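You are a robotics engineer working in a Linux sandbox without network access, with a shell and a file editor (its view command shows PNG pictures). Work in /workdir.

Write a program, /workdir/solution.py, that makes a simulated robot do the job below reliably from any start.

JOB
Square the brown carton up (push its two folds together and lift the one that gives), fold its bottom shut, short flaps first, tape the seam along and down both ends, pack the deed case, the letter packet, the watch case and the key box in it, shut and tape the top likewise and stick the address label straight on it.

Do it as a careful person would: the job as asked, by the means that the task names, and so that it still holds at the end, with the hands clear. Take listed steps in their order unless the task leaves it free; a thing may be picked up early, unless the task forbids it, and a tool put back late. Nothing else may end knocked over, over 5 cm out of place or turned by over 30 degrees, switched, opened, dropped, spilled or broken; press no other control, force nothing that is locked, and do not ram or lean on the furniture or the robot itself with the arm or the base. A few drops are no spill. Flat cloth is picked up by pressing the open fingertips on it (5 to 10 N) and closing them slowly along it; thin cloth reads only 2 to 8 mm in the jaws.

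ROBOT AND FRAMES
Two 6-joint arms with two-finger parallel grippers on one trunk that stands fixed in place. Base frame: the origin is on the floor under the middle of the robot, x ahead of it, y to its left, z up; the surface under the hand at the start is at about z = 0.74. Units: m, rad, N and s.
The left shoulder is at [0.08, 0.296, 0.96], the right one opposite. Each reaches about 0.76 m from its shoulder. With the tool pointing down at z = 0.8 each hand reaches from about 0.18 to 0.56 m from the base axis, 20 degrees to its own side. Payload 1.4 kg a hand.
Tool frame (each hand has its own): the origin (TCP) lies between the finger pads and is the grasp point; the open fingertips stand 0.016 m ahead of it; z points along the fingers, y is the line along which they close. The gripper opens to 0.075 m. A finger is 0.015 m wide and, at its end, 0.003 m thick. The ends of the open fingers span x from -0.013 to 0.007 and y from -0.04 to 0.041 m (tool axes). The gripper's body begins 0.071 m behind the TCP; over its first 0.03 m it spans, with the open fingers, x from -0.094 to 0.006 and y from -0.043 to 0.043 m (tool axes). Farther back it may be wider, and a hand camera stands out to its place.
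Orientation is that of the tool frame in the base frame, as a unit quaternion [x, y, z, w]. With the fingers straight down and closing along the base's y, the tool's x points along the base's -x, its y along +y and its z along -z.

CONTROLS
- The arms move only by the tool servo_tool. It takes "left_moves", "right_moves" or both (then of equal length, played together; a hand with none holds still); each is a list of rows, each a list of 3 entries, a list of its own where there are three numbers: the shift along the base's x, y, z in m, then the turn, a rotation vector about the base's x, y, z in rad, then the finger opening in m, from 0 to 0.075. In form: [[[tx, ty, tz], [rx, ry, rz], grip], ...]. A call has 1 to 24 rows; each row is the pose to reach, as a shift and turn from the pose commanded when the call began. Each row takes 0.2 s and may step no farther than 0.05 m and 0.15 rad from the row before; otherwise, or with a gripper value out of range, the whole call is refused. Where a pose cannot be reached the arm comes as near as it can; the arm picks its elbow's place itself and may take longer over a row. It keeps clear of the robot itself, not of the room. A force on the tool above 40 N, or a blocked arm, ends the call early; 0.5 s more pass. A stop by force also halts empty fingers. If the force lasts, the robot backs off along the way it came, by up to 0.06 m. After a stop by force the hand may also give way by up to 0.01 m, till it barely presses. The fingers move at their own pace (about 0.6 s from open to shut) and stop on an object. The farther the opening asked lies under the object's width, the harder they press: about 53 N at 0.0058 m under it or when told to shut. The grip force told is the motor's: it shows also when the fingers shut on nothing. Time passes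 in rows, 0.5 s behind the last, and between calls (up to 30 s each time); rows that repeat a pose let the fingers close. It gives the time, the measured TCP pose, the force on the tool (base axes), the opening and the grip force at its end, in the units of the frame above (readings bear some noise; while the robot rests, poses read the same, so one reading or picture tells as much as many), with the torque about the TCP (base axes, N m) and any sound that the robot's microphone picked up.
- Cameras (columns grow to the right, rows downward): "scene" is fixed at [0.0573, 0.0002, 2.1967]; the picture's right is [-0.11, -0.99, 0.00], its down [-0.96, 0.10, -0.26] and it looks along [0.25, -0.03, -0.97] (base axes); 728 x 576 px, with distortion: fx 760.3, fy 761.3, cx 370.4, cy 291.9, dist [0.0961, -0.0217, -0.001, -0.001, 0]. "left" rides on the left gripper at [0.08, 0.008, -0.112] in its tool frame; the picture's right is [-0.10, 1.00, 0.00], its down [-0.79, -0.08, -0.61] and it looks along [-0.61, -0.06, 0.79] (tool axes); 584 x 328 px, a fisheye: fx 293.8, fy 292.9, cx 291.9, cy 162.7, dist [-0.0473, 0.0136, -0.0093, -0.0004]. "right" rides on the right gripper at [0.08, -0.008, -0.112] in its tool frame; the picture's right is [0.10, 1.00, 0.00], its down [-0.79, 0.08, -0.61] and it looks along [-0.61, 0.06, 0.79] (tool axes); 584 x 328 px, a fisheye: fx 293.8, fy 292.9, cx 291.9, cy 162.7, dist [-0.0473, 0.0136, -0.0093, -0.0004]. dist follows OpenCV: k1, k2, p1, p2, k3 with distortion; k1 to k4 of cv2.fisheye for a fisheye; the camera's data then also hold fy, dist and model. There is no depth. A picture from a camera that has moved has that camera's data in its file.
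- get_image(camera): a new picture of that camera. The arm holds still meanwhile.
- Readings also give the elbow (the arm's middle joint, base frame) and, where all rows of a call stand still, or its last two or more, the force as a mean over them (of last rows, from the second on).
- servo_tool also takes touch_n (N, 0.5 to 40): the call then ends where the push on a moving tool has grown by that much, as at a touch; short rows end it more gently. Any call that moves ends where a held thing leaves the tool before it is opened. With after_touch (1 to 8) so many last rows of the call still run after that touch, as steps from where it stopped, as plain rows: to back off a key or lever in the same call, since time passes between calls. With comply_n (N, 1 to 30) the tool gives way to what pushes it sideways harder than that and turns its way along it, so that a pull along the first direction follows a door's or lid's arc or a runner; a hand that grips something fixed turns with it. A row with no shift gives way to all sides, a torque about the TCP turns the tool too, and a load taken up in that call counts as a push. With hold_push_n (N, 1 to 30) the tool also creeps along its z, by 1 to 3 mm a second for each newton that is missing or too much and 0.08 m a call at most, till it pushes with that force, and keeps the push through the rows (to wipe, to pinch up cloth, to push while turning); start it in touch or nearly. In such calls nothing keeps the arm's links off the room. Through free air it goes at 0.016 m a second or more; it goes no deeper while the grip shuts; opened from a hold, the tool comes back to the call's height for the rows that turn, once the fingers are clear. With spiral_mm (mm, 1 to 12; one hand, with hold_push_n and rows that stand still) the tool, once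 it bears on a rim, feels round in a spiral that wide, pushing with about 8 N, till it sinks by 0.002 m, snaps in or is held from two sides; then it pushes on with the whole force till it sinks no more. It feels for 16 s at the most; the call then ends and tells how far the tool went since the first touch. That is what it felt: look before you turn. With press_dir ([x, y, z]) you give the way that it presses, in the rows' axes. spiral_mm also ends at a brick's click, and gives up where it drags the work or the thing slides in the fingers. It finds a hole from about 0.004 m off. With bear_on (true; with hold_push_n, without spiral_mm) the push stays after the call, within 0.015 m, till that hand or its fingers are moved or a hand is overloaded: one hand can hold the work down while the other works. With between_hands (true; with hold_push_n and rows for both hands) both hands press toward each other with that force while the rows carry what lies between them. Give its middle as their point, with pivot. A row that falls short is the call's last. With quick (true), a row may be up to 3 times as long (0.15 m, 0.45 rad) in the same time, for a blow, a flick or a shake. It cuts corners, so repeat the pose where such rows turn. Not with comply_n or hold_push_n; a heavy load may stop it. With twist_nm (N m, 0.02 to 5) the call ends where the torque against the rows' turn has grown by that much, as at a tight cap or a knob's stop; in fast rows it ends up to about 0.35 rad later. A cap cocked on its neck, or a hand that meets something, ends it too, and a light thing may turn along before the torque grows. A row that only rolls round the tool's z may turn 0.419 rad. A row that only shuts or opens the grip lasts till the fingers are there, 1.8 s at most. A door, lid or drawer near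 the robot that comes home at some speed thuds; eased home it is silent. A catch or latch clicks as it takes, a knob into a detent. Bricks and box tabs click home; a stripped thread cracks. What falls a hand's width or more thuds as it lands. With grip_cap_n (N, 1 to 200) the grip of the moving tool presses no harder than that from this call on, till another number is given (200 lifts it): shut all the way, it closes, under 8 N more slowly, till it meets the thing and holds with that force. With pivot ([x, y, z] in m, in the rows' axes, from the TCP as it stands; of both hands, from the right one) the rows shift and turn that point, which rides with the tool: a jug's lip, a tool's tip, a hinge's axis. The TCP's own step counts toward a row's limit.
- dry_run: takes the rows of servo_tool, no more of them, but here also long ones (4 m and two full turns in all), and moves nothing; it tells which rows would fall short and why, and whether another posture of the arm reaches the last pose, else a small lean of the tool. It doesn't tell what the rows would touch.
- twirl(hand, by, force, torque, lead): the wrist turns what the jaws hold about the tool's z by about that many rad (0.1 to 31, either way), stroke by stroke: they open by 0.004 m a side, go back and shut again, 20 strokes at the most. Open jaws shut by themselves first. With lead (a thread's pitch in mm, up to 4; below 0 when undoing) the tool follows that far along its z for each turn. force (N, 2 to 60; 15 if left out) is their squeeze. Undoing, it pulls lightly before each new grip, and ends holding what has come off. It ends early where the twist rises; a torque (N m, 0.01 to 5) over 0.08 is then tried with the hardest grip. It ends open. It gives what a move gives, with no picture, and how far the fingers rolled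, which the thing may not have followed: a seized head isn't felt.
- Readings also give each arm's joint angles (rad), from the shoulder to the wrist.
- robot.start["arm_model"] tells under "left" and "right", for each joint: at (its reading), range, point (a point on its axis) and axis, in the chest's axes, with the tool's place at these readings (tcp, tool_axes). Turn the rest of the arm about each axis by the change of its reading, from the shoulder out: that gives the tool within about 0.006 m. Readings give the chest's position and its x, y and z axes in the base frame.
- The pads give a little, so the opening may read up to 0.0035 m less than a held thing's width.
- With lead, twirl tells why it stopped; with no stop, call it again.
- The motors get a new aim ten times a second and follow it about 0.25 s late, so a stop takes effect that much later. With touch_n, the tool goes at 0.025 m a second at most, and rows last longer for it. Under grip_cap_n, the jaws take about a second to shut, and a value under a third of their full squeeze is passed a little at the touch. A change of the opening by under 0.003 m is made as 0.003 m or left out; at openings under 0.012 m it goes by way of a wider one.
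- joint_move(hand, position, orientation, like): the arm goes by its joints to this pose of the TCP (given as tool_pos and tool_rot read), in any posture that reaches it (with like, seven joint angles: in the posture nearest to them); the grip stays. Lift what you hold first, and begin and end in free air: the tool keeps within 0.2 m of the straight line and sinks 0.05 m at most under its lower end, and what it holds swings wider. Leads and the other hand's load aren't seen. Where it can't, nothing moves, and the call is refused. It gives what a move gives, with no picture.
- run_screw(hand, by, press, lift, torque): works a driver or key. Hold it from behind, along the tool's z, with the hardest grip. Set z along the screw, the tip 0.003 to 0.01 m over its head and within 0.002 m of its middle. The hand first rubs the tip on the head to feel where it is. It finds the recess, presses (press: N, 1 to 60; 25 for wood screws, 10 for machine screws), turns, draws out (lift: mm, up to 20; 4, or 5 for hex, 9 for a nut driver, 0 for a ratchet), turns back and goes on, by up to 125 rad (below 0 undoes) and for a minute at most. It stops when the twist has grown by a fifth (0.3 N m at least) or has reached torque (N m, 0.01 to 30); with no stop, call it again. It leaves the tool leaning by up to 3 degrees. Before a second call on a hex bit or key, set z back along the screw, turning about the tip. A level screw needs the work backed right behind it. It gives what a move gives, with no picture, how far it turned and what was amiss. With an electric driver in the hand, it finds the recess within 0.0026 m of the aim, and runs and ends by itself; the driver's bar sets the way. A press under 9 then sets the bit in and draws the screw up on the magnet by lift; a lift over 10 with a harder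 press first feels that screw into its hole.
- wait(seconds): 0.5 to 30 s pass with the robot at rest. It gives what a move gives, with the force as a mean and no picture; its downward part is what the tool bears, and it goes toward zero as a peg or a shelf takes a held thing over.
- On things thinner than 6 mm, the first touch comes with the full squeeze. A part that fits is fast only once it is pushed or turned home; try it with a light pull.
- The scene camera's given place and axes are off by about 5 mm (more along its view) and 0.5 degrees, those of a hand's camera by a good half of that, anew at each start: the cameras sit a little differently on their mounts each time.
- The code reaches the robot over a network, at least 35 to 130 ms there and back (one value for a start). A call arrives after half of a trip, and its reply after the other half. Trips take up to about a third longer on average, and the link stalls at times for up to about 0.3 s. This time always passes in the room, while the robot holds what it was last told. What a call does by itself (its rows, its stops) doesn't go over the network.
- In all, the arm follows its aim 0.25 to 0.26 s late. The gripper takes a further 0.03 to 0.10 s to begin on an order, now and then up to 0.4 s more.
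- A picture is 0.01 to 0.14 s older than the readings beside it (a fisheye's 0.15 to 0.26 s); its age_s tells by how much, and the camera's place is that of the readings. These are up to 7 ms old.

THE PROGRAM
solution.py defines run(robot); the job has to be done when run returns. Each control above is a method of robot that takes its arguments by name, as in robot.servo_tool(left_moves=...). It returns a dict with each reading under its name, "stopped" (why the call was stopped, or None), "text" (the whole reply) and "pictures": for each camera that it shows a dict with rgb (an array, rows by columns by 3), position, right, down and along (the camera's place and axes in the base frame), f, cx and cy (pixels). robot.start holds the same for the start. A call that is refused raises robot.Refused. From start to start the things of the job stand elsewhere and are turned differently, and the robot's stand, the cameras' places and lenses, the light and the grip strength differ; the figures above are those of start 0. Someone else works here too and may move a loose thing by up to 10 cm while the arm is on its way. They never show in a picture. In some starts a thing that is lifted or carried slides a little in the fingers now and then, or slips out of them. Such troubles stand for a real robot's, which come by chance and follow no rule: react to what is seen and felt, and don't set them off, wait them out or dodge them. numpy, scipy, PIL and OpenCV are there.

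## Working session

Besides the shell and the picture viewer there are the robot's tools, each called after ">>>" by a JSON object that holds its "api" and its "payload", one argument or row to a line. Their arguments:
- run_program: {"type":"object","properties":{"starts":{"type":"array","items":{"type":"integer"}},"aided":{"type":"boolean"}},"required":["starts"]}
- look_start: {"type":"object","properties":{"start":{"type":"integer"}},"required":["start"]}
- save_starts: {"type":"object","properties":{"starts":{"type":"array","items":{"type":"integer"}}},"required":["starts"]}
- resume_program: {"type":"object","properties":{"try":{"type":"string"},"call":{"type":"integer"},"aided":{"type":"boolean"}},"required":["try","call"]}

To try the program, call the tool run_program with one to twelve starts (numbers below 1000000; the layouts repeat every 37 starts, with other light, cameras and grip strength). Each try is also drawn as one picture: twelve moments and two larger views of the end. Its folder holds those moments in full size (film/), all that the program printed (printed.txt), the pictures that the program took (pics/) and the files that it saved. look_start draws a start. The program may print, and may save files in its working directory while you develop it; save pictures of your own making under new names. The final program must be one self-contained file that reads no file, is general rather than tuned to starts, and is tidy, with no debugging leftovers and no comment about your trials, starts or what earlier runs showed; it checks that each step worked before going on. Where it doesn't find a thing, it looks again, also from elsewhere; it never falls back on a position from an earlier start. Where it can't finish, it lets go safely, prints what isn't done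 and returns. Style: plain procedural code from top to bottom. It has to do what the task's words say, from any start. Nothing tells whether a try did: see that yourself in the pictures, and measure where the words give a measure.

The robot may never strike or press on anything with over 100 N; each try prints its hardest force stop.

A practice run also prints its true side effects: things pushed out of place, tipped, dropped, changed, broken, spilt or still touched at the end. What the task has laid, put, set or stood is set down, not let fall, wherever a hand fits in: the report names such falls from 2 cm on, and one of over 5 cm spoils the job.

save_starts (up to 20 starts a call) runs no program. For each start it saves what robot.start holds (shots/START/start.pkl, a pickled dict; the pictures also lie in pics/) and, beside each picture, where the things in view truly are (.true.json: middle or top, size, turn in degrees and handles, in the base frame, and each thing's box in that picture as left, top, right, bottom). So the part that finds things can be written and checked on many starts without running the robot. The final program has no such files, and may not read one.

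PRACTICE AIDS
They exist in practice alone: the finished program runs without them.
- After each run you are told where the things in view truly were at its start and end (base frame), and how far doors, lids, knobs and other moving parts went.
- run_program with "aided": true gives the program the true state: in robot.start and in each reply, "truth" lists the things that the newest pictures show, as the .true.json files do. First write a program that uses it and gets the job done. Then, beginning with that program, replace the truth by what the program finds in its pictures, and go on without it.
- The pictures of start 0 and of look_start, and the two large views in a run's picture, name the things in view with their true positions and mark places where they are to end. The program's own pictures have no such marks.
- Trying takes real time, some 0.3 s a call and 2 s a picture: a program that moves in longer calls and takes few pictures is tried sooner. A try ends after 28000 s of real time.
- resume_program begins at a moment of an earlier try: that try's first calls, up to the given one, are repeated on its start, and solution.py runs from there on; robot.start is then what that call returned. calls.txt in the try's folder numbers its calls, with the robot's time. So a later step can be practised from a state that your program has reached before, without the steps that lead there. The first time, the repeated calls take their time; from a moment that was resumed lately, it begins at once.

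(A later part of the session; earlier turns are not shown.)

```bash
cd /workdir && cat dev/src/d_things.py
```

```text
# ---------------------------------------------------------------- the things on the table

def both_ends(points):
    return np.array([(s * x, y, z) for s in (-1, 1) for x, y, z in points])


def lying(angle):
    """The corners of the carton that lies on its front wall, its end walls risen by an angle.
    x runs along the tube from that wall's middle, y toward the left fold."""
    over, up, card = 0.16 * np.cos(angle), 0.16 * np.sin(angle), 0.004 * np.sin(angle)
    return both_ends([(0.13, 0.118 + card, 0.0003), (0.13, 0.118 + card, 0.0069), (0.13, 0.12 + card - over, 0.0071 + up),
                      (0.13, -0.117 - card - over, 0.0071 + up), (0.13, -0.117 - card - over, 0.0005 + up),
                      (0.13, -0.12 - card, 0.0003)])


# The flat carton's flaps differ in length, so each side also has a finer shape of its own.
FLAT = lying(0.035)
FLAT_LEFT = both_ends([(0.1306, 0.1184, 0.0003), (0.1306, 0.1184, 0.0033), (0.1264, 0.1184, 0.0069),
                       (0.1306, -0.3, 0.0003), (0.1306, -0.3, 0.0033), (0.1264, -0.3, 0.0222)])
FLAT_RIGHT = both_ends([(0.1306, -0.2772, 0.0127), (0.1306, -0.2772, 0.0095), (0.1264, -0.2772, 0.0061),
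                        (0.1306, 0.2, 0.0127), (0.1306, 0.2, 0.0095), (0.1264, 0.2, -0.0114)])
GOODS = {"deed case": ((0.16, 0.036, 0.036), "wine"), "letter packet": ((0.112, 0.054, 0.024), "pink"),
         "watch case": ((0.075, 0.052, 0.032), "blue"), "key box": ((0.07, 0.045, 0.026), "green")}
FEEDER = np.array([0.12, 0.118, 0.075])


def standing(size):
    return box_corners(np.array(size) / 2) + [0, 0, size[2] / 2]


LABEL = np.array([0.114, 0.076])
ROLL = np.array([(0.033 + 0.055 * np.cos(a), 0.007 + 0.055 * np.sin(a), z) for a in np.arange(20) * np.pi / 10 for z in (0.008, 0.057)])
HANDLE = standing([0.128, 0.022, 0.03]) + [-0.088, -0.017, 0.014]


def box_round(body, spot):
    return placed((body.max(0) + body.min(0)) / 2, spot), yawed(spot[2]), np.ptp(body, axis=0) / 2


def note(name, spot, *bodies):
    """Remembers where a thing stands, and the boxes round its bodies that the arms keep off."""
    THINGS[name] = {"spot": np.array(spot, float), "body": bodies[0], "boxes": [box_round(body, spot) for body in bodies]}


def spot_of(name):
    return THINGS[name]["spot"].copy()


def rectangle_round(points):
    """Middle, direction of the long side, length and width of the least rectangle round points."""
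    (x, y), (a, b), degrees = cv2.minAreaRect((points[:, :2] * 1000).astype(np.float32))
    return np.array([x / 1000, y / 1000, wrap(np.radians(degrees + (a < b) * 90), np.pi)]), max(a, b) / 1000, min(a, b) / 1000


def flat_outline(view):
    patches = blobs(view, grown(mask_of(view, "card"), -1), TABLE + 0.01, join=4)
    if not patches or patches[0][0] < 0.01:
        return None, np.zeros((0, 3))
    return patches[0][1], outline(view, grown(patches[0][2], 1), level=0.2)


def find_lying_carton(view):
    """Notes the carton that is not yet squared, and tells by what angle its end walls have risen."""
    points, rays = flat_outline(view)
    if len(rays) < 80:
        raise Trouble("the carton is not to be found")
    (x, y, turn), _, _ = rectangle_round(points)
    starts = [[*(yawed(t) @ [0, 0.08, 0] + [x, y, 0])[:2], t] for t in (wrap(turn + np.pi / 2, np.pi), 0.0)]
    fits = {angle: fit_on_table([(view, rays)], [lying(angle)], starts) for angle in (0.035, 0.2, 0.35, 0.5, 0.65)}
    angle = max(fits, key=lambda angle: fits[angle][1] + 0.1 * (angle < 0.1))
    if fits[angle][1] < 0.45:
        raise Trouble("the carton is not to be made out")
    note("carton", fits[angle][0], lying(angle))
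    return angle


def tube(height, angle=np.pi / 2):
    """The corners of the upright carton whose end walls stand at an angle to its long walls."""
    return standing([0.166, 0.246, height]) @ [[np.sin(angle), -np.cos(angle), 0], Y, Z]


def near(view, rays, point, radius):
    """Which rays pass within a radius of a point."""
    place, axes = camera_pose(view)
    way = (point - place) @ axes
    return (np.linalg.norm(np.cross(rays, way), axis=-1) < radius) & (rays @ way > 0)


def find_carton(body, cameras=("scene",), views=(), angles=()):
    """Fits the squared carton to new pictures and notes it. With angles, body is a function of the
    walls' angle, and the one that fits is returned."""
    spot, shape = THINGS["carton"]["spot"], body if angles else lambda angle: body
    middle = placed(shape(np.pi / 2).mean(0), spot)
    outlines, starts = [], [spot]
    for view in [*views, *map(look, cameras)]:
        card = grown(grown(mask_of(view, "card"), -2), 2) & near(view, view["rays"], middle, 0.29)
        rays = outline(view, card, level=0.2)
        if len(rays) > 30:
            outlines.append((view, rays))
            if view["camera"] == "scene":
                starts.append(spot + (np.median(on_level(view, view["rays"][card], middle[2]), axis=0) - middle))
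    if not outlines:
        return None
    poses = [camera_pose(view) for view, _ in outlines]
    fits = [fit_outlines(outlines, lambda n: [(pose, placed(shape(n[3]), n)) for pose in poses], [*start, angle],
                         [0.02, 0.02, 0.2, 0.2]) for start in starts for angle in angles or [np.pi / 2]]
    shares = [(abs(np.concatenate(fit[1])) < 2).mean() for fit in fits]
    numbers, _, doubt = fits[np.round(shares, 1).argmax()]
    STATE["fit"] = max(shares), doubt, [len(rays) for _, rays in outlines]
    if max(shares) < 0.5 or (doubt[:3] > [0.003, 0.003, 0.03]).any():
        return None
    note("carton", numbers[:3], shape(numbers[3]))
    return numbers[3]


def locate_carton(body, angles=(), free=HANDS):
    """Finds the squared carton; if need be with the free hands out of the way, or through their cameras."""
    found = find_carton(body, angles=angles)
    if found is None:
        park(free)
        found = find_carton(body, angles=angles)
    if found is None:
        middle = placed(0.08 * Z, THINGS["carton"]["spot"])
        views = [look_from(hand, [(x, 0.3 * SIDE[hand], 1.1) for x in (0.3, 0.25, 0.35)], middle) for hand in free]
        found = find_carton(body, views=[view for view in views if view], angles=angles)
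    if found is None:
        raise Trouble("the carton is not to be seen as it should stand")
    return found


def expect_carton():
    """Makes sure that the carton has not been moved while the hands came to it."""
    before = THINGS["carton"]
    find_carton(before["body"])
    if apart(spot_of("carton"), before["spot"]) > 0.018:
        raise Trouble("the carton has been moved")
    THINGS["carton"] = before


def top_of(height):
    """The middle and the axes of the upright carton at a height."""
    spot = THINGS["carton"]["spot"]
    return placed(height * Z, spot), yawed(wrap(spot[2], np.pi))


def good_outline(view, name):
    """The outline of one of the goods in a view, with a first guess at its spot; None if it does not show."""
    size, colour = GOODS[name]
    own = mask_of(view, colour)
    for _, points, patch in blobs(view, own & grown(grown(own, -1), 3), TABLE + size[2], join=3 if view["camera"] == "scene" else 6):
        spot, length, width = rectangle_round(points)
        if 0.55 * size[0] < length < size[0] + 0.07 and 0.6 * size[2] < width < size[1] + 0.06:
            if colour == "pink":
                patch = ~grown(mask_of(view, "table"), 2) & near(view, view["rays"], points.mean(0), 0.065)
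            return (view, outline(view, grown(patch, 1), level=0.1 if colour == "pink" else 0.14)), spot
    return None


def find_good(name, views):
    """Notes one of the goods that lies flat or, after a fall, on its side or end."""
    found = [seen for seen in (good_outline(view, name) for view in views) if seen and len(seen[0][1]) > 30]
    if not found:
        return False
    starts, fits = [found[0][1] + [0, 0, turn] for turn in (0, 0.8, 1.57, -0.8)], []
    for order in ([0, 1, 2], [0, 2, 1], [1, 2, 0]):
        body = standing(np.array(GOODS[name][0])[order])
        spot, share = fit_on_table([seen for seen, _ in found], [body] * len(found), starts, (0.02, 0.02, 0.6))
        fits.append((share - 0.2 * (np.ptp(body[:, 2]) != size_of(name)[2]), spot, body))
    share, spot, body = max(fits, key=lambda fit: fit[0])
    STATE["fit"] = share
    if share < (0.42 if name == "letter packet" else 0.6):
        return False
    note(name, spot, body)
    STATE["size", name] = np.ptp(body, axis=0)
    return True


def size_of(name):
    """Length, width and height of one of the goods as it was last seen to rest."""
    return STATE.get(("size", name), GOODS[name][0])


def as_it_lies(points, upturned=None):
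    """Points of the gun, turned over about its handle if it is upturned or was last seen so."""
    upturned = STATE.get("gun upturned") if upturned is None else upturned
    return points * [1, -1, -1] + [0, -0.034, 0.058] - 0.08 * (0.04 - points[..., :1]) * Z if upturned else points


def note_gun(spot):
    note("gun", spot, *map(as_it_lies, (ROLL, HANDLE, standing([0.07, 0.05, 0.058]) + [0.12, -0.037, 0])))


def gun_outlines(view):
    """The outlines of the tape gun's roll and handle in a view, with the middles of its hub and its handle, and
    whether most of the hub is hidden, as it is on an upturned gun."""
    red, tape = grown(mask_of(view, "red"), -1), mask_of(view, "tape")
    for area, hub, disc in blobs(view, red, TABLE + 0.055, join=1):
        if tape[grown(disc, 7) & ~grown(disc, 4)].mean() < 0.25:
            continue
        hub = hub.mean(0)
        for _, grip, patch in blobs(view, red & near(view, view["rays"], hub, 0.21), TABLE + 0.045, join=1, overhang=0.2):
            if 0.08 < np.linalg.norm(hub - grip.mean(0)) < 0.17:
                roll = grown(tape, -1) & near(view, view["rays"], hub - 0.022 * Z, 0.07)
                redness, blueness, light = cv2.split(view["colour"])
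                behind = (redness < 0.45) & (blueness > -0.25) & (light > -0.7)
                return [(view, outline(view, grown(roll, 1), behind, 0.38, -blueness)),
                        (view, outline(view, grown(patch, 1), behind, 0.58, redness))], hub, grip.mean(0), area < 0.0016
    return None


def find_gun(views):
    found = [seen for seen in map(gun_outlines, views) if seen and min(len(rays) for _, rays in seen[0]) > 15]
    if not found:
        return False
    outlines, (_, hub, grip, hidden), fits = [one for seen in found for one in seen[0]], found[0], []
    for upturned, skew in ((False, -0.195), (True, 0.33))[:1 + hidden]:
        bodies = [as_it_lies(body, upturned) for body in (ROLL, HANDLE)]
        turn = np.arctan2(hub[1] - grip[1], hub[0] - grip[0]) + skew
        start = np.r_[(hub - yawed(turn) @ (bodies[0].mean(0) - 0.02 * upturned * Y))[:2], turn]
        spot, share = fit_on_table(outlines, bodies * len(found), [start], (0.02, 0.02, 0.2))
        fits.append((share - 0.05 * (upturned != STATE.get("gun upturned", False)), upturned, spot))
    share, upturned, spot = max(fits)
    STATE["fit"] = share
    if share < (0.5 if hidden else 0.4):
        return False
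    STATE["gun upturned"] = upturned
    note_gun(spot)
    return True


def label_outline(view):
    pale = (view["colour"][..., 2] > 0.15) & (view["colour"][..., 0] > 0.1) & (abs(view["colour"][..., 1]) < 0.17)
    dark, thin = mask_of(view, "dark"), 7 if view["camera"] in HANDS else 1
    broad = grown(grown(grown(pale, 3), -3 - thin), thin + 1)
    for _, points, patch in blobs(view, pale & broad & grown(grown(pale, -1), 2), TABLE + FEEDER[2], join=2):
        spot, length, width = rectangle_round(points)
        whole = cv2.fillConvexPoly(np.zeros(patch.shape, np.uint8), cv2.convexHull(cv2.findNonZero(patch.astype(np.uint8))), 1) > 0
        if abs(length - 0.114) < 0.02 and abs(width - 0.076) < 0.015 and dark[grown(whole, 5) & ~grown(whole, 2)].mean() > 0.25:
            light = np.where(grown(whole, -1), 9, np.exp(view["colour"][..., 2]))
            level = (np.percentile(np.exp(view["colour"][patch, 2]), 75) + np.where(grown(dark, 3), np.median(light[dark]), 1)) / 2
            return (view, outline(view, whole, ~whole, level, np.minimum(light, 2 * level))), spot
    return None


def find_label(views):
    found = [seen for seen in map(label_outline, views) if seen]
    if not found:
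        return False
    body = standing([*LABEL, 0.0002]) + FEEDER * Z
    spot, share = fit_on_table([seen for seen, _ in found], [body] * len(found), [found[0][1]], (0.02, 0.02, 0.2))
    STATE["fit"] = share
    if share > 0.6:
        note("feeder", spot, standing(FEEDER) + 0.026 * X, body)
    return share > 0.6


def find(name, views):
    return find_good(name, views) if name in GOODS else {"gun": find_gun, "feeder": find_label}[name](views)


def locate(name, free=HANDS):
    """Looks for a thing from above, then with the free hands out of the way, then through their cameras."""
    if find(name, [look("scene")]):
        return
    park(free)
    if find(name, [look("scene")]):
        return
    places = [(x, y * SIDE[hand]) for hand in free for x, y in ((0.3, 0.5), (0.45, 0.55), (0.65, 0.4), (0.65, 0.15), (0.35, 0.25))]
    if name in THINGS:
        places = [placed(-0.05 * X * (name == "gun"), spot_of(name))[:2]] + sorted(places, key=lambda place: -place[1] * spot_of(name)[1])
    for x, y in places:
        hand, target = HANDS[int(y < 0)], np.array([x, y, TABLE])
        view = hand in free and look_from(hand, [(out, y, 1.07) for out in (0.8 * x, 0.4, 0.33)], target, raised=0.05)
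        if view and find(name, [view]):
            return
    raise Trouble("the %s is not to be found" % name)


def expect(hand, name):
    """Has a close look at a thing, notes it anew and makes sure that it has not been moved."""
    pause()
    before = spot_of(name)
    if not find(name, [look(hand)]) and not find(name, [look("scene")]):
        raise Trouble("the %s is gone" % name)
    spot = THINGS[name]["spot"]
    spot[2] = before[2] + wrap(spot[2] - before[2], 2 * np.pi if name == "gun" else np.pi)
    if apart(spot, before) > 0.025:
        raise Trouble("the %s has been moved" % name)


def find_table(view):
    ground = on_level(view, view["rays"][grown(mask_of(view, "table"), -3)], TABLE)
    STATE["table edges"] = np.percentile(ground[within_table(ground) > 0, :2], [0.2, 99.8], axis=0) + [[-0.008], [0.008]]


def find_poster(view):
    """Notes the board with the instructions, which leans back from its foot."""
    behind = on_level(view, view["rays"], TABLE)[..., 0] > 0.5
    for area, points, _ in blobs(view, grown(mask_of(view, "white"), -1) & behind, TABLE, join=1)[:1]:
        if area > 0.03:
            ys = np.linspace(*np.percentile(points[:, 1], [0.5, 99.5]), 40)
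            xs = np.array([points[abs(points[:, 1] - y) < 0.006, 0].min(initial=2) for y in ys])
            slope, x = siegelslopes(xs, ys)
            y = np.percentile(ys[abs(xs - x - slope * ys) < 0.008], [0, 100]).mean()
            foot = np.array([x + slope * y, y, -np.arctan(slope)])
            axes = yawed(foot[2]) @ rot(0.6 * Y)
            board = placed(0 * Z, foot) + axes @ [0.025, 0, 0.15], axes, np.array([0.03, 0.23, 0.17])
            THINGS["poster"] = {"spot": foot, "boxes": [board]}


def mount_by_fingers(views):
    """How far a hand's camera sits off its given place, by where the open fingertips show in all its views."""
    corners = np.array([[0.0048, -0.0387, 0.016], [0.0048, 0.0387, 0.016]])
    light = np.max([view["colour"][..., 2] for view in views], axis=0)
    tool, (place, axes) = views[0]["tool"], views[0]["given"]
    eye, rays = (place - tool[0]) @ tool[1], views[0]["rays"] @ (axes.T @ tool[1])
    points, seen = eye + rays * (TIP[2] - eye[2]) / np.maximum(rays[..., 2:], 0.01), []
    for corner in corners:
        window = (abs(points - corner) < 0.018).all(-1)
        finger = points[window & (light < np.percentile(light[window], 60) - 0.3)]
        if len(finger) < 20:
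            raise Trouble("the fingers do not show")
        seen.append(finger[finger[:, 0] > finger[:, 0].max() - 0.0012].mean(0))
    return corners.mean(0) - eye - (np.mean(seen, axis=0) - eye) * np.ptp(corners[:, 1]) / (seen[1] - seen[0])[1]


def calibrate():
    """Learns the errors of the joints' readings and of the cameras' mounts from views of the flat carton."""
    set_opening(HANDS, OPEN)
    park()
    find_lying_carton(look("scene"))
    views = []
    for hand in HANDS:
        s = SIDE[hand]
        for eye, twist in (((0.3, 0.3, 1.05), 0), ((0.45, 0.25, 1.0), 1.2), ((0.5, 0.08, 1.0), 1.5), ((0.36, 0.02, 1.0), 0),
                           ((0.24, 0.05, 0.98), -1.3), ((0.3, 0.2, 1.12), -1.3), ((0.22, 0.25, 0.98), 0)):
            middle = placed(np.array([0, -0.08, 0]), THINGS["carton"]["spot"])
            eye = np.array(eye) * [1, s, 1]
            views.append(look_from(hand, [eye, eye + 0.04 * Z, eye + [-0.04, 0.04 * s, 0.04]], middle, twist=twist * s))
        park([hand])
    views.append(look("scene"))
    outlines = [(view, flat_outline(view)[1]) for view in views if view]
    outlines = [(view, rays) for view, rays in outlines if len(rays) > 50]
    bodies = [FLAT] * len(outlines)
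    parts = {"scene": slice(3, 9), "left": slice(9, 24), "right": slice(24, 39)}
    arm_spread = [0.011, 0.009, 0.009, 0.02, 0.03, 0.011] + [0.002] * 3 + [0.0007] * 3 + [0.004] * 3
    spread = [0.05, 0.05, 0.1] + [0.005] * 3 + [0.007] * 3 + arm_spread * 2
    start = np.r_[THINGS["carton"]["spot"], np.zeros(36)]
    for hand in HANDS:
        own = [view for view in views if view and view["camera"] == hand]
        if len(own) < 5:
            raise Trouble("there is no room to view the carton")
        start[parts[hand]][9:12] = mount_by_fingers(own)

    def model(numbers):
        return [(camera_pose(view, numbers[parts[view["camera"]]]), placed(body, numbers))
                for (view, _), body in zip(outlines, bodies)]

    numbers = fit_outlines(outlines, model, start, spread)[0]
    sides = []
    for view, rays in outlines:
        place, axes = camera_pose(view, numbers[parts[view["camera"]]])
        ways = rays @ axes.T
        ground = place + ways * (TABLE + 0.006 - place[2]) / np.minimum(ways[:, 2:], -1e-3)
        x, y, _ = ((ground - placed(np.zeros(3), numbers)) @ yawed(numbers[2])).T
        sides += [((view, rays[side & (abs(x) > 0.06)]), body) for side, body in ((y > -0.03, FLAT_LEFT), (y < -0.13, FLAT_RIGHT))]
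    outlines, bodies = zip(*[side for side in sides if len(side[0][1]) > 5])
    numbers, misses, _ = fit_outlines(outlines, model, start, spread)
    good = [view["camera"] for (view, _), miss in zip(outlines, misses) if (abs(miss) < 1.5).mean() > 0.7]
    if min(good.count(hand) for hand in HANDS) < 9:
        raise Trouble("the views of the carton do not agree")
    STATE["scene mount"] = numbers[parts["scene"]]
    for hand in HANDS:
        ARM[hand].update(zip(("offset", "shift", "mount"), np.split(numbers[parts[hand]], [6, 9])))
        ARM[hand]["aim"] = true_pose(hand)
    note("carton", numbers[:3], FLAT)


def survey():
    park()
    view = look("scene")
    find_table(view)
    find_poster(view)
    find_lying_carton(view)
    for name in [name for name in (*GOODS, "gun", "feeder") if not find(name, [view])]:
        locate(name)
```

```bash
cd /workdir && cat dev/src/e_carton.py dev/src/f_flaps.py
```

```text
# ---------------------------------------------------------------- squaring and turning the carton

HALF = np.array([0.051, 0.123, 0.083])
SLACK = 0.75
ONE_END_SHUT, BOTH_ENDS_SHUT = 0.1836, 0.1052


def folds_held(spot, force, angle=0.035, lean=0.7, gap=0.0, above=0.0):
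    """Both hands' shut fingers in the folds, when the end walls have risen by an angle."""
    axes, wall = yawed(spot[2]), np.array([0, -np.cos(angle), np.sin(angle)])
    points = {"left": (0.12 + gap) * Y, "right": 0.161 * wall - (0.118 + gap) * Y}
    pushes = {"left": -(force * np.cos(angle) + np.sin(angle)) * Y, "right": -force * wall + np.sin(angle) * Y}
    leans = {"left": -np.interp(angle, [0.9, 1.5], [0.25, 0.6]), "right": lean}
    return {hand: tip_pose(placed(points[hand] + (0.0025 + above + ARM[hand]["felt"]) * Z, spot),
                           axes @ rot(leans[hand] * X) @ DOWN, axes @ pushes[hand]) for hand in HANDS}


def raise_walls():
    """Pushes the lying carton's folds together and lifts the right one till the end walls stand upright."""
    spot = spot_of("carton")
    set_opening(HANDS, 0)
    travel(folds_held(spot, 0, gap=0.016, above=0.05))
    expect_carton()
    risen = find_carton(lying, ("scene", "right"), angles=(0.035, 0.3, 0.6))
    risen, spot = risen if risen and risen > 0.08 else 0.035, spot_of("carton")
    feel_table(folds_held(spot, 0, 0, gap=0.016, above=-0.0015))
    move(together([folds_held(spot, 0, risen, gap=0.016, above=0.005), folds_held(spot, 0, risen, gap=0.005)]), 0.006)
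    angles = np.r_[[risen] * 6, np.linspace(risen, risen + 0.165, 5)[1:], np.linspace(risen + 0.165, np.pi / 2, 16)[1:]]
    forces = np.interp(angles + 2 * risen, [0.27, 0.36, 0.67], [16, 12, 6]) * np.minimum(1, np.arange(1, 26) / 6)
    play(together([folds_held(spot, force, angle) for force, angle in zip(forces, angles)]))
    move({"left": [folds_held(spot, 0, np.pi / 2, gap=gap, above=above)["left"][:2]
                   for gap, above in ((0.013, 0.006), (0.025, 0.06), (0.07, 0.14))]}, 0.02)
    if not find_carton(lying(np.pi / 2)) or apart(spot_of("carton"), spot) > 0.025:
        raise Trouble("the carton's walls have not risen")


def rearing(start, end, up, depth=0.035):
    """The left jaws on the back wall's bottom flap, while the carton sags and rears up on its far end from spot to spot."""
    share = np.interp(up, [0.5, np.pi / 2], [0, 1])
    wall = yawed(np.interp(up, [0, 0.5], [0, SLACK - np.pi / 2])) @ X
    foot = (1 - share) * placed(0.131 * X, start) + share * placed(-0.083 * wall, end) + 0.02 * np.sin(np.pi * share ** 2) * Z
    carton, flap = (yawed(start[2] + share * (end[2] - start[2])) @ rot([0, a - np.pi / 2, 0]) for a in (up, max(up, 0.6)))
    edge = foot + carton @ (0.16 * wall + [0.003, 0, 0.262])
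    return on_flap("left", (edge - flap @ [0.08, 0, 0.08], flap), X, tilt=0.7, reach=0.08 - depth, aside=0.015 - 0.6 * start[1])


def stand_up():
    """Takes the carton by a flap, while the right hand still holds its walls up, and stands it bottom up."""
    start, end = spot_of("carton"), np.array([0.4, -0.03, 0.6])
    set_opening(["left"], 0.06)
    travel({"left": rearing(start, end, 0, -0.025)})
    move({"left": [rearing(start, end, 0)]}, 0.015)
    set_opening(["left"], 0.03)
    leaving = [folds_held(start, 0, 1.5 - 4 * gap, 0.7 - 2 * gap, gap, 0.6 * gap)["right"] for gap in (0.005, 0.05)]
    move({"right": leaving + [tip_pose(placed(np.array([0, -0.3, 0.2]), start), rot(-0.4 * Y) @ rot(0.5 * X) @ DOWN)],
          "left": [rearing(start, end, up) for up in (0.03, 0.2, 0.45)]}, 0.02, jaws={"left": 0})
    pinch(["left"])
    move({"left": [rearing(start, end, up) for up in np.linspace(0.6, np.pi / 2, 10)]}, 0.015, 0.08)
    note("carton", end, open_tube(SLACK))
    set_opening(["left"], 0.05)
    move({"left": [shifted(rearing(start, end, np.pi / 2, -0.03), 0.05 * Y - 0.03 * X)]})


def open_tube(angle):
    return tube(0.262, angle)


def dragging(hand, start, end, point, tilt, roll=0.0):
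    """Poses in which the fingertips press on a point of a thing and draw it from one spot to another."""
    middle, way = placed(point, (start + end) / 2), placed(point, end) - placed(point, start)
    heading = heading_of(hand, middle) - (start[2] + end[2]) / 2

    def at(spot, above, push=(0, 0, 0)):
        tip = placed(point + (above + 0.007 * np.sin(tilt)) * Z, spot)
        return tip_pose(tip, yawed(spot[2] + heading) @ rot([0, -tilt, 0]) @ DOWN @ yawed(roll), push)

    pull = 2 * way / (np.linalg.norm(way) + 0.01) - 6 * Z
    return ([at(start, 0.05), at(start, 0.004), at(start, 0, -6 * Z)] + [at(spot, 0, pull) for spot in np.linspace(start, end, 4)]
            + [at(end, 0, -6 * Z), at(end, 0.004), at(end, 0.05)])


def drag(ways, opening=0.03):
    set_opening(ways, opening)
    travel({hand: way[0] for hand, way in ways.items()})
    move(ways, 0.012, 0.08)


def slide_flat(goal):
    """Draws the lying carton to a spot."""
    points = {"left": np.array([0, 0.06, 0.007]), "right": np.array([0, -0.17, 0.01])}
    for _ in range(4):
        park()
        risen, start = find_lying_carton(look("scene")), spot_of("carton")
        if apart(start, goal) < (0.017 if risen < 0.3 else 0.04):
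            return
        drag({hand: max((dragging(hand, start, goal, points[hand] + x * X, tilt) for tilt in (0, 0.3, 0.55) for x in (-0.04, 0.04)),
                        key=lambda way: min(0.02, room(hand, way, 0.03))) for hand in HANDS})
    raise Trouble("the flat carton did not slide")


def fingertip_way(hand, frames, half, force, stance):
    """A hand's poses as it comes to a wall, bears on it through some frames (middle, axes) and leaves it."""
    s, (lean, tilt) = SIDE[hand], stance
    tool = rot([0, -tilt, 0]) @ rot([-s * lean, 0, 0]) @ DOWN @ yawed(-s * 0.1)

    def at(frame, push, gap=0.0, above=0.0):
        out = s * frame[1][:, 1]
        return tip_pose(frame[0] + out * (half + 0.003 + gap) + above * Z, frame[1] @ tool, -push * out)

    first, last = frames[0], frames[-1]
    return ([at(first, 0, 0.03, 0.04), at(first, 0, 0.015), at(first, 0), at(first, 3)] + [at(frame, force) for frame in frames]
            + [at(last, 0), at(last, 0, 0.015), at(last, 0, 0.03, 0.04)])


def carry_carton(ways, end, body):
    """Takes the carton between both hands' shut fingers, by the roomiest of each hand's ways, to a spot."""
    ways = {hand: max(some, key=lambda way: min(0.015, room(hand, way[::2] + way[-1:], 0))) for hand, some in ways.items()}
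    set_opening(HANDS, 0)
    travel({hand: ways[hand][0] for hand in HANDS})
    expect_carton()
    move(ways, 0.01, 0.07)
    note("carton", end, body)
    locate_carton(body)


def tipping(start, end, heights, toward):
    """Ways for a quarter turn of the carton away from the robot. Its middle has these heights before and after,
    and it is held so far toward the robot that its own weight turns it too."""
    def at(share, above=0.0):
        spot, angle = start + (end - start) * share, share * np.pi / 2
        up = heights[0] * np.cos(angle) + (heights[1] + toward) * np.sin(angle) + above
        return placed(np.array([-toward * np.cos(angle), 0, up]), spot), yawed(spot[2]) @ rot(0.5 * share * Y)

    frames = [at(0)] + [at(share, 0.025) for share in np.linspace(0, 1, 7)] + [at(1)]
    return {hand: [fingertip_way(hand, frames, HALF[1], 5.5, (0.5, 0.45))] for hand in HANDS}


def turning(start, end, height):
    """Ways for sliding the upright carton from one spot to another."""
    quarters = round((start[2] + end[2]) / np.pi)
    frames = [(placed(height * Z, spot), yawed(spot[2] - quarters * np.pi / 2)) for spot in np.linspace(start, end, 7)]
    stances = list(itertools.product((0.55, 0.3), (0.85, 1.05, 0.5, 1.2, 0.1)))
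    return {hand: [fingertip_way(hand, frames, HALF[1 + quarters % 2], 8, stance) for stance in stances] for hand in HANDS}


def turn_to(goal, height):
    """Slides and turns the shut carton to a spot, stroke by stroke."""
    locate_carton(tube(height))
    for _ in range(7):
        start = spot_of("carton")
        rest = goal[2] - start[2]
        if abs(rest) < 0.1 and np.linalg.norm(goal[:2] - start[:2]) < 0.02:
            return
        stroke = 1.05 - wrap(np.sign(rest) * start[2] + 0.25, np.pi / 2)
        end = goal if abs(rest) < stroke else np.array([STATE["turning x"], goal[1], start[2] + np.sign(rest) * stroke])
        carry_carton(turning(start, end, height - 0.025), end, tube(height))
    raise Trouble("the carton did not turn")


def tape_on_end(x, z):
    """Whether the right hand's camera sees tape at this place of the end wall on its side."""
    middle, axes = top_of(z)
    target = middle + axes @ [x, -HALF[1], 0]
    view = look_from("right", [target + [back, -0.16, up] for up in (0.13, 0.18, 0.23) for back in (0, -0.05, -0.1)], target)
    return bool(view) and share_of(view, "tape", target, axes @ rot([np.pi / 2, 0, 0]), 0.012) > 0.5


def tip_once(before, after, end, heights, toward, tape):
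    """Gives the carton a quarter turn, from one body to another, after which its tape has to show at a place."""
    locate_carton(before)
    start = spot_of("carton")
    start[2] = wrap(start[2], np.pi)
    carry_carton(tipping(start, end, heights, toward), end, after)
    if not tape_on_end(*tape):
        raise Trouble("the carton did not tip over")


def turn_over():
    upright, on_its_side = tube(ONE_END_SHUT), standing([ONE_END_SHUT, 0.246, 0.166]) - 0.0392 * X
    work = STATE["work spot"]
    roomy = work + max(0, 0.405 - work[0]) * (X - 1.5 * Y)
    persist(turn_to, roomy + round(spot_of("carton")[2] / np.pi) * np.pi * Z, ONE_END_SHUT)
    persist(tip_once, upright, on_its_side, roomy, (0.131, 0.083), 0.05, (0.03, 0.083))
    persist(tip_once, on_its_side, upright, work, (0.083, 0.0526), 0.033, (0, 0.023))


# ---------------------------------------------------------------- folding the flaps
# A rim is (middle, axes) of the carton's upper opening: x across it, away from the robot, y along it, z up.
# A flap is named by the direction in which its wall faces.

CARD = 0.0032


def on_flap(hand, rim, side, fold=0.0, lean=0.0, tilt=0.3, opening=CARD, force=0.0, reach=0.05, aside=0.015):
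    """The outer finger's tip on the outer face of a flap that is folded in by an angle. The tool leans
    outward across the hinge, and is tilted along it toward its camera's side."""
    camera = -X if side[1] else SIDE[hand] * Y
    along, face = Z * np.cos(fold) - side * np.sin(fold), side * np.cos(fold) + Z * np.sin(fold)
    point = side * [0.08, 0.12, 0] - 0.004 * abs(side[1]) * Z + aside * camera + reach * along + CARD * face
    leaning = rot(lean * np.cross(Z, side))
    axes = leaning @ axes_from(-Z * np.cos(tilt) - camera * np.sin(tilt), camera)
    return tip_pose(rim[0] + rim[1] @ (point - leaning @ side * opening / 2), rim[1] @ axes, rim[1] @ face * -force)


def astride_short_flaps(rim, angle, **options):
    """Both hands astride the short flaps, when the end walls stand at an angle to the long walls."""
    axes = rim[1] @ yawed(angle - np.pi / 2)
    return {hand: on_flap(hand, (rim[0] + 0.12 * s * (rim[1] - axes)[:, 1], axes), s * Y, **options)
            for hand, s in SIDE.items()}


def on_far_flap(rim, fold, aside=0.093, tilt=1.3):
    """The right jaws round the far long flap, from its end."""
    return on_flap("right", rim, X, fold, -fold, tilt, aside=aside)


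def against_near_flap(rim, fold, opening, force=0.0, gap=0.0):
    """The side of the left hand's farther fingertip on the near long flap."""
    pose = on_flap("left", rim, -X, fold, 0.1 + 0.13 * fold, 1.0, -opening, force, 0.062, 0.02)
    return shifted(pose, 0.004 * Z - rim[1] @ X * (gap + 0.005 * np.cos(fold)), pose[2])


def astride_seam(rim, push, above=0.0, back=0.0):
    """The left fingertips on the shut flaps, one on either side of the seam."""
    return tip_pose(rim[0] + rim[1] @ [0, 0.075 + back, above + 0.002], rim[1] @ axes_from(rot(-0.6 * X) @ -Z, Y), rim[1] @ push)


def braced(hand, poses):
    """One hand's poses, while the other hand stays and pushes back as hard."""
    other = other_hand(hand)
    stay = shifted(ARM[other]["aim"], 0, *ARM[other]["aim"][2:])
    return {hand: poses, other: [shifted(stay, 0, stay[2] * Z - pose[2] * [1, 1, 0]) for pose in poses]}


def lag_of(hand, way=None):
    """How far the point that bears on the work stays behind its aim, in a direction or else in that of its push."""
    aim, true = ARM[hand]["aim"], true_pose(hand)
    return (aim[0] - true[0] + (aim[1] - true[1]) @ ARM[hand]["point"]) @ unit(aim[2] if way is None else way)


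def push_flap(hand, pose_at, stages, force):
    """Pushes a flap through stages (fold, opening), harder where the finger lags. Tells the force that it took."""
    for start, end in zip(stages, stages[1:]):
        steps = np.linspace(start, end, 2 + int(10 * (end[0] - start[0])))[1:]
        play(braced(hand, [pose_at(*step, force) for step in steps]), {hand: end[1]})
        while end != stages[-1] and lag_of(hand) > 0.004:
            force += 0.5 + 150 * lag_of(hand)
            if force > 20:
                raise Trouble("a flap does not fold")
            play(braced(hand, [pose_at(*end, force)]))
    return force


def fold_short_flap(hand, rim, end, aside):
    """Bends the flap in between the jaws, opens them and pushes it on with the outer finger."""
    def pose_at(fold, opening, force):
        return on_flap(hand, rim, SIDE[hand] * Y, fold, np.interp(fold, [0.3, 0.75, 1.57, 2, 3.1], [-0.3, 0, 0.2, 0, -0.25]),
                       np.interp(fold, [0.3, 1.1], [0.3, 0.1]), opening, force + np.interp(fold, [2.5, 3.1], [0, 2]),
                       np.interp(fold, [0.3, 0.6, 1.3, 2.4], [0.05, 0.064, 0.064, 0.042]), aside)

    move({hand: [on_flap(hand, rim, SIDE[hand] * Y, fold, -fold, aside=aside) for fold in np.linspace(0, 0.3, 4)]}, 0.015)
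    push_flap(hand, pose_at, [(0.3, 0.014), (0.6, 0.03), (0.9, 0.04), (end, 0.04)], 4.5)


def fold_short_flaps(rim):
    """The right flap is creased far enough to stay down; the left one is held till the far long flap traps it."""
    move({"left": [on_flap("left", rim, Y, -fold, fold) for fold in (0.1, 0.2)]}, 0.015)
    fold_short_flap("right", rim, 3.15, 0.015)
    pause(2)
    play(braced("right", [on_flap("right", rim, -Y, fold, 0.3 - 0.17 * fold, 0.1, 0.04, 0, 0.045) for fold in np.linspace(3, 0.5, 10)]))
    move({"right": [on_flap("right", rim, -Y, 0, 0.3, 0.3, 0.04, reach=0.1),
                    shifted(on_flap("right", rim, -Y, 0, 0.5, 0.3, 0.04, reach=0.08), -0.08 * Y)],
          "left": [on_flap("left", rim, Y)]})
    travel({"right": on_far_flap(rim, 0, 0.145, 1.15)})
    move({"right": [on_far_flap(rim, 0)]}, 0.012)
    pinch(["right"])
    set_opening(["left"], 0.014)
    fold_short_flap("left", rim, 1.65, 0.045)
    play({"right": [on_far_flap(rim, fold) for fold in np.linspace(0, 0.75, 9)]})
    move({"left": [on_flap("left", rim, Y, 1.2, 0.3, 0.1, 0.04, 0, 0.065, 0.045),
                   shifted(on_flap("left", rim, Y, 0, 0.5, 0.2, 0.04, reach=0.07, aside=0.04), 0.08 * Y)]})


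def fold_long_flaps(rim):
    """Folds the near flap against the hold on the far one, then that one too. The left hand ends holding both down."""
    folds = [fold for fold in np.arange(0.85, 1.36, 0.05) if reach_margin("right", on_far_flap(rim, fold)) > 0.02] or [0.75]
    play({"right": [on_far_flap(rim, fold) for fold in np.linspace(0.75, folds[-1], 6)]})
    set_opening(["left"], 0)
    travel({"left": against_near_flap(rim, 0, 0, gap=0.04)})
    move({"left": [against_near_flap(rim, 0, 0)]}, 0.01)
    ARM["right"]["point"] = TIP + 0.1 * Z
    force = push_flap("left", partial(against_near_flap, rim), [(0, 0), (0.3, 0.013), (0.55, 0.025)], 6)
    play({"right": [shifted(on_far_flap(rim, fold), 0, ARM["right"]["aim"][2]) for fold in np.linspace(folds[-1], 0.7, 6)]})
    force = push_flap("left", partial(against_near_flap, rim), [(0.55, 0.025), (0.9, 0.04), (1.57, OPEN)], force)
    carry_nothing("right")
    pushing = [shifted(pose, 0.004 * Z, pose[2]) for t in np.linspace(0, 1, 12)
               for pose in [on_flap("right", rim, X, 0.5 + 1.07 * t, 0, 1.0, 0.05, force * t, 0.06, 0.05)]]
    move({"right": [on_far_flap(rim, 0.55), pushing[0]]}, 0.01, jaws={"right": 0.05})
    play(braced("right", pushing))
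    STATE["holding push"] = -(2 * force + 2) * Z
    move({"left": [shifted(against_near_flap(rim, 1.57, OPEN), up * Z) for up in (0, 0.02)],
          "right": [shifted(pushing[-1], 0, -1.7 * force * Z)]}, 0.01)
    move({"left": [astride_seam(rim, 0 * Z, 0.025)]}, 0.015, jaws={"left": 0.05})
    move({"left": [astride_seam(rim, 0 * Z), astride_seam(rim, -force * Z)]}, 0.01)
    move({"right": [shifted(pushing[-1], by) for by in (0.01 * Z, 0.05 * Z - 0.08 * Y)],
          "left": [astride_seam(rim, STATE["holding push"])]}, 0.01)


def pinch(hands):
    set_opening(hands, 0)
    if not all(0.0012 < opening_of(hand) < 0.008 for hand in hands):
        raise Trouble("a flap is not between the fingers")


def take_short_flaps(height, angle):
    rim = top_of(height)
    set_opening(HANDS, 0.05)
    travel(astride_short_flaps(rim, angle, reach=0.1, tilt=0.5))
    expect_carton()
    move(together([astride_short_flaps(rim, angle)]), 0.015)
    pinch(HANDS)


def bring_square(height, angle):
    """Takes the carton by its short flaps to the work spot, and its walls a little past square and back."""
    take_short_flaps(height, angle)
    start, end = spot_of("carton"), STATE["work spot"]
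    stages = [*np.linspace([*start[:2], wrap(start[2], np.pi), angle], [*end, 1.57 + 0.25 * (1.57 - angle)], 6),
              [*end, 1.57 + 0.08 * (1.57 - angle)]]
    move(together([astride_short_flaps((placed(height * Z, stage), yawed(stage[2])), stage[3]) for stage in stages]), 0.01, 0.06)
    note("carton", end, tube(height + 0.08))


def square_up():
    """Opens the carton and stands it up, unless it is seen to stand already, and brings its walls square."""
    park()
    if THINGS["carton"]["body"][:, 2].max() < 0.2 or not find_carton(open_tube, angles=(0.6, 1.0, 1.4)):
        slide_flat(STATE["opening spot"])
        raise_walls()
        stand_up()
    bring_square(0.182, locate_carton(open_tube, (0.6, 1.0, 1.4)))


def shut(height):
    """Folds the flaps of the carton that is held by the short ones, and keeps the left hand on them."""
    rim = top_of(height - CARD / 2)
    fold_short_flaps(rim)
    fold_long_flaps(rim)


def shut_top():
    persist(lambda: bring_square(BOTH_ENDS_SHUT - CARD / 2, locate_carton(tube(ONE_END_SHUT))))
    shut(BOTH_ENDS_SHUT)
```

```bash
cd /workdir && cat dev/src/g_tape.py
```

```text
# ---------------------------------------------------------------- the tape gun
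# Its axes as it lies on the table: x from the handle to the nose, z up; the origin is under its middle.

ROLLER = np.array([0.142, -0.049, 0.027])
RING = np.array([(0.033 + 0.034 * np.cos(a), 0.009 + 0.034 * np.sin(a), 0.057) for a in np.arange(36) * np.pi / 18])
GUN_BALLS = np.array([(x, -0.017, 0.029, 0.019) for x in (-0.14, -0.11, -0.08)]
                     + [(0.033 + 0.03 * np.cos(a), 0.007 + 0.03 * np.sin(a), 0.031, 0.03) for a in np.arange(6) * 1.047]
                     + [(0.095, -0.03, 0.031, 0.028), (0.128, -0.036, 0.031, 0.028)])


def gun_grip(flipped, slant, along):
    """The tool's pose on the handle, in the gun's axes."""
    return np.array([along, -0.017, 0.029]), rot([0, -slant, 0]) @ yawed(np.pi * flipped) @ DOWN


TAPING_GRIP = (1, 0.2, -0.038)
CARRYING_GRIPS = [gun_grip(flipped, slant, 0.035 * slant - 0.065)
                  for flipped, slant in ((0, 0.4), (0, 0.2), (0, 0), (0, 0.6), (1, 0.2), (1, -0.1), (1, -0.4))]


def on_gun(place, axes, grip, push=(0, 0, 0)):
    return place + axes @ grip[0], axes @ grip[1], np.asarray(push, float)


def at_gun(spot, grip, above=0.0):
    return on_gun(placed(above * Z, spot), yawed(spot[2]), grip)


def carry_gun(grip):
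    """Tells the right arm what it holds."""
    def seen(points):
        return (as_it_lies(points) - grip[0]) @ grip[1]

    STATE["gun's grip"] = grip
    ARM["right"].update({"weight": [(seen(np.array([0.022, 0.004, 0.032])), -4.5 * Z)], "point": seen(ROLLER),
                         "held balls": np.column_stack([seen(GUN_BALLS[:, :3]), GUN_BALLS[:, 3]])})


def gun_poses(spot, grip):
    """From where the hand's camera sees the lying gun, down to the grip."""
    pose = at_gun(spot, grip)
    return [shifted(pose, 0.12 * Z + 0.035 * (pose[1] + yawed(spot[2])) @ X), shifted(pose, 0.07 * Z), pose]


def take_gun(grip):
    """Picks the gun up."""
    set_opening(["right"], 0.06)
    travel({"right": gun_poses(spot_of("gun"), grip)[0]})
    expect("right", "gun")
    poses = gun_poses(spot_of("gun"), grip)
    move({"right": poses[1:]}, 0.02)
    set_opening(["right"], 0)
    if abs(opening_of("right") - 0.021) > 0.005:
        raise Trouble("the gun's handle is not between the fingers")
    STATE["gun's last spot"] = THINGS.pop("gun")["spot"]
    STATE.setdefault("gun's home", STATE["gun's last spot"])
    carry_gun(grip)
    move({"right": [shifted(poses[2], 0.1 * Z)]}, 0.02)


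def put_gun(spot):
    grip = STATE["gun's grip"]
    travel({"right": at_gun(spot, grip, 0.1)}, 0.8)
    move({"right": [at_gun(spot, grip, 0.012)]}, 0.02)
    move({"right": [at_gun(spot, grip)]}, 0.004)
    carry_nothing("right")
    play({"right": [at_gun(spot, grip)]})
    set_opening(["right"], 0.06)
    move({"right": [at_gun(spot, grip, 0.1)]})
    note_gun(spot)


def grip_as_seen():
    """How the gun truly lies in the grip for taping, by the dark ring on its roll."""
    pause()
    _, slant, along = TAPING_GRIP
    view, tool = look("right"), true_pose("right")

    def model(numbers):
        place, axes = gun_grip(1, *numbers[:2])
        return [(camera_pose(view), tool[0] + (RING - place - [0, *numbers[2:]]) @ axes @ tool[1].T)]

    red, _, light = cv2.split(view["colour"])
    ring = (cv2.morphologyEx(light, cv2.MORPH_BLACKHAT, np.ones((7, 7))) > 0.45) & (cv2.blur(red, (9, 9)) > 0.4)
    rays = view["rays"][ring & near(view, view["rays"], model([slant, along, 0, 0])[0][1].mean(0), 0.055)]
    if len(rays) < 200:
        raise Trouble("the gun's roll does not show in the hand")
    numbers, misses, _ = fit_outlines([(view, rays)], model, [slant, along, 0, 0], [0.04, 0.02, 0.005, 0.005], (30, 16, 8, 4, 2))
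    STATE["fit"] = numbers, (abs(misses[0]) < 2.5).mean(), len(rays)
    if (abs(misses[0]) < 2.5).mean() < 0.5 or abs(numbers[0] - slant) > 0.15 or abs(numbers[3]) > 0.012:
        raise Trouble("the gun lies askew in the hand")
    place, axes = gun_grip(1, *numbers[:2])
    return place + numbers[3] * Z, axes


def rolling(rim, grip, along, above, lean, push):
    """The tool pose that has the roller's middle at a place over the seam, the handle leaning to the left."""
    axes = rim[1] @ rot([-lean, 0, 0]) @ np.column_stack([-Z, -Y, -X])
    return on_gun(rim[0] + rim[1] @ [0, along, above] - axes @ ROLLER, axes, grip, rim[1] @ push)


def roll(top, places, sideways=False):
    """Takes the roller through places (along, above, lean, push). Returns the top's frame, shifted to make up for
    what the roller ends off its aim: across the seam, or else along its push."""
    poses = [rolling(top, STATE["gun's grip"], *place) for place in places]
    move({"right": poses}, 0.006)
    way = top[1] @ X if sideways else unit(poses[-1][2])
    if abs(lag_of("right", way)) > 0.022:
        raise Trouble("the roller does not run as it should")
    return top[0] + lag_of("right", way) * way * (1 if sideways else -1), top[1]


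def start_strip(top):
    """Rolls up the right end wall. The tape takes only near the wall's middle, and is heard when it does."""
    for across in (0, -0.016, 0.016):
        STATE["tape heard"] = False
        seam = top[0] + across * top[1] @ X, top[1]
        wall = roll(seam, [(-0.16, -0.03, 0, 0 * Y), (-0.16, -0.052, 0, 0 * Y), (-0.148, -0.052, 0, 0 * Y)], sideways=True)
        wall = roll(wall, [(-0.135, -0.052, 0, force * Y) for force in (0, 3, 7)])
        wall = roll(wall, [(-0.135, -0.052, 0, 7 * Y), (-0.135, -0.014, 0, 7 * Y)])
        if np.linalg.norm(grip_as_seen()[0] - STATE["gun's grip"][0]) > 0.008:
            raise Trouble("the gun has slid in the fingers")
        if STATE["tape heard"]:
            return seam[0] + top[1] @ ((wall[0] - seam[0]) @ top[1] * Y), top[1]
    raise Trouble("the tape does not take on the end wall")


def lay_strip(top):
    """Lays a strip up the right end wall and along the seam, the left hand holding the flaps down till the tape does."""
    move({"left": [astride_seam(top, -22 * Z)]})
    over_edge = [(-0.135, -0.008, 0, 4 * Y), (-0.137, 0.004, 0, 0 * Y), (-0.135, 0.026, 0.1, 0 * Z), (-0.103, 0.026, 0.1, 0 * Z)]
    try:
        seam = roll(start_strip(top), over_edge + [(-0.103, 0.012, 0.1, push) for push in (-2 * Z, Y - 9 * Z)])
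        STATE["tape heard"] = False
        seam = roll(seam, [(-0.012, 0.012, 0.1, Y - 9 * Z)])
        if not STATE["tape heard"]:
            raise Trouble("the tape does not run along the seam")
        move({"left": [astride_seam(top, 0 * Z, 0.015), astride_seam(top, 0 * Z, 0.04, 0.1)]}, 0.015)
        STATE["seam held"] = False
        park(["left"])
        roll(seam, [(0.105, 0.012, 0.1, Y - 9 * Z)])
    finally:
        pose = ARM["right"]["aim"]
        move({"right": [shifted(pose, 0.02 * Z - 0.003 * Y), shifted(pose, 0.05 * Z - 0.115 * Y)]}, 0.015)


def gun_room(spot, grip, ignore=("gun",)):
    return room("right", gun_poses(spot, grip), 0.06, ignore)


def lay_gun_down():
    """Puts the gun back where it was taken from, if it is in the hand."""
    if ARM["right"]["weight"]:
        put_gun(STATE["gun's last spot"])


def carrying_choice(*spots):
    """The room that the best grip for carrying the gun leaves at some spots, and that grip."""
    return max(((min(0.02, *(gun_room(spot, grip) for spot in spots)), grip) for grip in CARRYING_GRIPS), key=lambda choice: choice[0])


def swing_gun():
    """Pushes the gun's handle round toward the arm, where it can be gripped."""
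    start = spot_of("gun")
    off = wrap(start[2] - heading_of("right", start))

    def at(turn, gap, above):
        point = placed(0.045 * X + yawed(turn) @ [-lever, np.sign(by) * gap - 0.017, above], start)
        return tip_pose(point, yawed(heading_of("right", point)) @ rot(-tilt * Y) @ DOWN)

    for by, lever, tilt in itertools.product(np.sign(off) * np.array([-0.9, -0.5, 0.5]), (0.16, 0.125), (0.2, 0.5, 0.8)):
        way = [at(0, 0.05, 0.08), at(0, 0.05, 0.022)] + [at(turn, 0.02, 0.022) for turn in np.linspace(0, by, 5)] + [at(by, 0.035, 0.08)]
        if min(room("right", way[:2], 0, ()), room("right", way, 0, ["gun"])) > 0:
            return drag({"right": way}, 0)
    raise Trouble("the gun lies out of reach")


def righting(spot, flipped, slant):
    """Poses in which the upturned gun stands on its nose and then swivels in the fingers down to a spot."""
    return [(placed(rot(up * Y) @ [-0.274, 0, 0.029] + [0.154, -0.017, 0], spot),
             yawed(spot[2]) @ gun_grip(1 - flipped, np.interp(up, [0, 1.35], [0.6, 1.8 - slant]), 0)[1])
            for up in np.linspace(1.35, 0, 7)]


def right_gun():
    """Takes the upturned gun by the end of its handle and turns it over its nose. Tells whether there was a way."""
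    grips = [grip for grip in ((1, 0.4), (0, 0.7), (0, 0.4), (1, 0), (0, 0), (1, -0.4))
             if gun_room(spot_of("gun"), gun_grip(*grip, -0.12)) > 0.005]
    spots = np.array(list(itertools.product((0.45, 0.5, 0.55, 0.4), (-0.4, -0.35, -0.45, -0.3, -0.5), np.arange(-1.6, 1.3, 0.4))))
    for grip, end in itertools.product(grips, spots):
        poses = righting(end, *grip)
        if (within_table(placed(ROLL, end)).min() > 0.03 and clearance("gun", end, boxes_but("gun")) > 0.025
                and room("right", poses, 0.06, ["gun"]) > 0.01 and carrying_choice(end)[0] > 0.015):
            take_gun(gun_grip(*grip, -0.12))
            travel({"right": shifted(poses[0], 0.03 * Z)}, 0.7)
            move({"right": poses[:1]}, 0.01)
            carry_nothing("right")
            move({"right": poses[1:]}, 0.012, grip_cap_n=15)
            set_opening(["right"], 0.06, grip_cap_n=200)
            move({"right": [shifted(poses[-1], 0.1 * Z)]})
            STATE["gun upturned"] = False
            note_gun(end)
            return True
    return False


def gun_off(spot):
    off = spot_of("gun") - spot
    return apart(np.r_[off[:2], wrap(off[2])], 0)


def move_gun(end, free=HANDS):
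    """Brings the gun to a spot, by as many moves as it takes from the way that it lies."""
    for _ in range(7):
        lay_gun_down()
        locate("gun", free)
        if STATE.get("gun upturned"):
            if not right_gun():
                swing_gun()
            continue
        if gun_off(end) < 0.025:
            return
        for goal in (end, STATE["gun's stand"]):
            freedom, grip = carrying_choice(spot_of("gun"), goal)
            if freedom > -0.003:
                take_gun(grip)
                put_gun(goal)
                break
        else:
            swing_gun()
    raise Trouble("the gun does not lie where it was put")


def hold_seam(height):
    locate_carton(tube(height))
    top = top_of(height)
    set_opening(["left"], 0.05)
    travel({"left": astride_seam(top, 0 * Z, 0.04, 0.1)})
    expect_carton()
    move({"left": [astride_seam(top, 0 * Z, 0.01), astride_seam(top, -10 * Z)]}, 0.01)
    STATE["seam held"] = True


def strip_lies(height):
    """Whether tape shows along the seam and on the right end wall."""
    park(["left"])
    locate_carton(tube(height))
    return tape_on_end(0, height - 0.025) and share_of(look("scene"), "tape", *top_of(height), (0.008, 0.09)) > 0.6


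def tape_once(height):
    """Lays one strip, unless it is seen to lie already, and puts the gun down."""
    if STATE["seam held"]:
        play({"left": [astride_seam(top_of(height), STATE["holding push"])]})
    lay_gun_down()
    if "gun" not in THINGS or gun_off(STATE["gun's stand"]) > 0.07:
        move_gun(STATE["gun's stand"], ["right"])
    if not STATE["seam held"]:
        if STATE["strip begun"] and strip_lies(height):
            return
        hold_seam(height)
    locate_carton(partial(tube, height), [np.pi / 2], ["right"])
    top, grip = top_of(height), gun_grip(*TAPING_GRIP)
    locate("gun", ["right"])
    if STATE.get("gun upturned") or gun_room(spot_of("gun"), grip) < 0.005:
        move_gun(STATE["gun's stand"], ["right"])
    take_gun(grip)
    travel({"right": rolling(top, grip, -0.185, -0.025, 0, 0 * Y)}, 0.8)
    carry_gun(grip_as_seen())
    STATE["strip begun"] = True
    lay_strip(top)
    lay_gun_down()
    if not strip_lies(height):
        raise Trouble("the tape does not lie as it should")


def tape_seam(height):
    """A strip begins low on one end wall and runs along the seam; the carton is turned about for a second one."""
    STATE.update({"seam held": True, "strip begun": False})
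    persist(tape_once, height, free=["right"], tries=7)
    persist(turn_to, STATE["work spot"] + np.pi * Z, height)
    STATE["strip begun"] = False
    persist(tape_once, height, free=["right"], tries=7)
```

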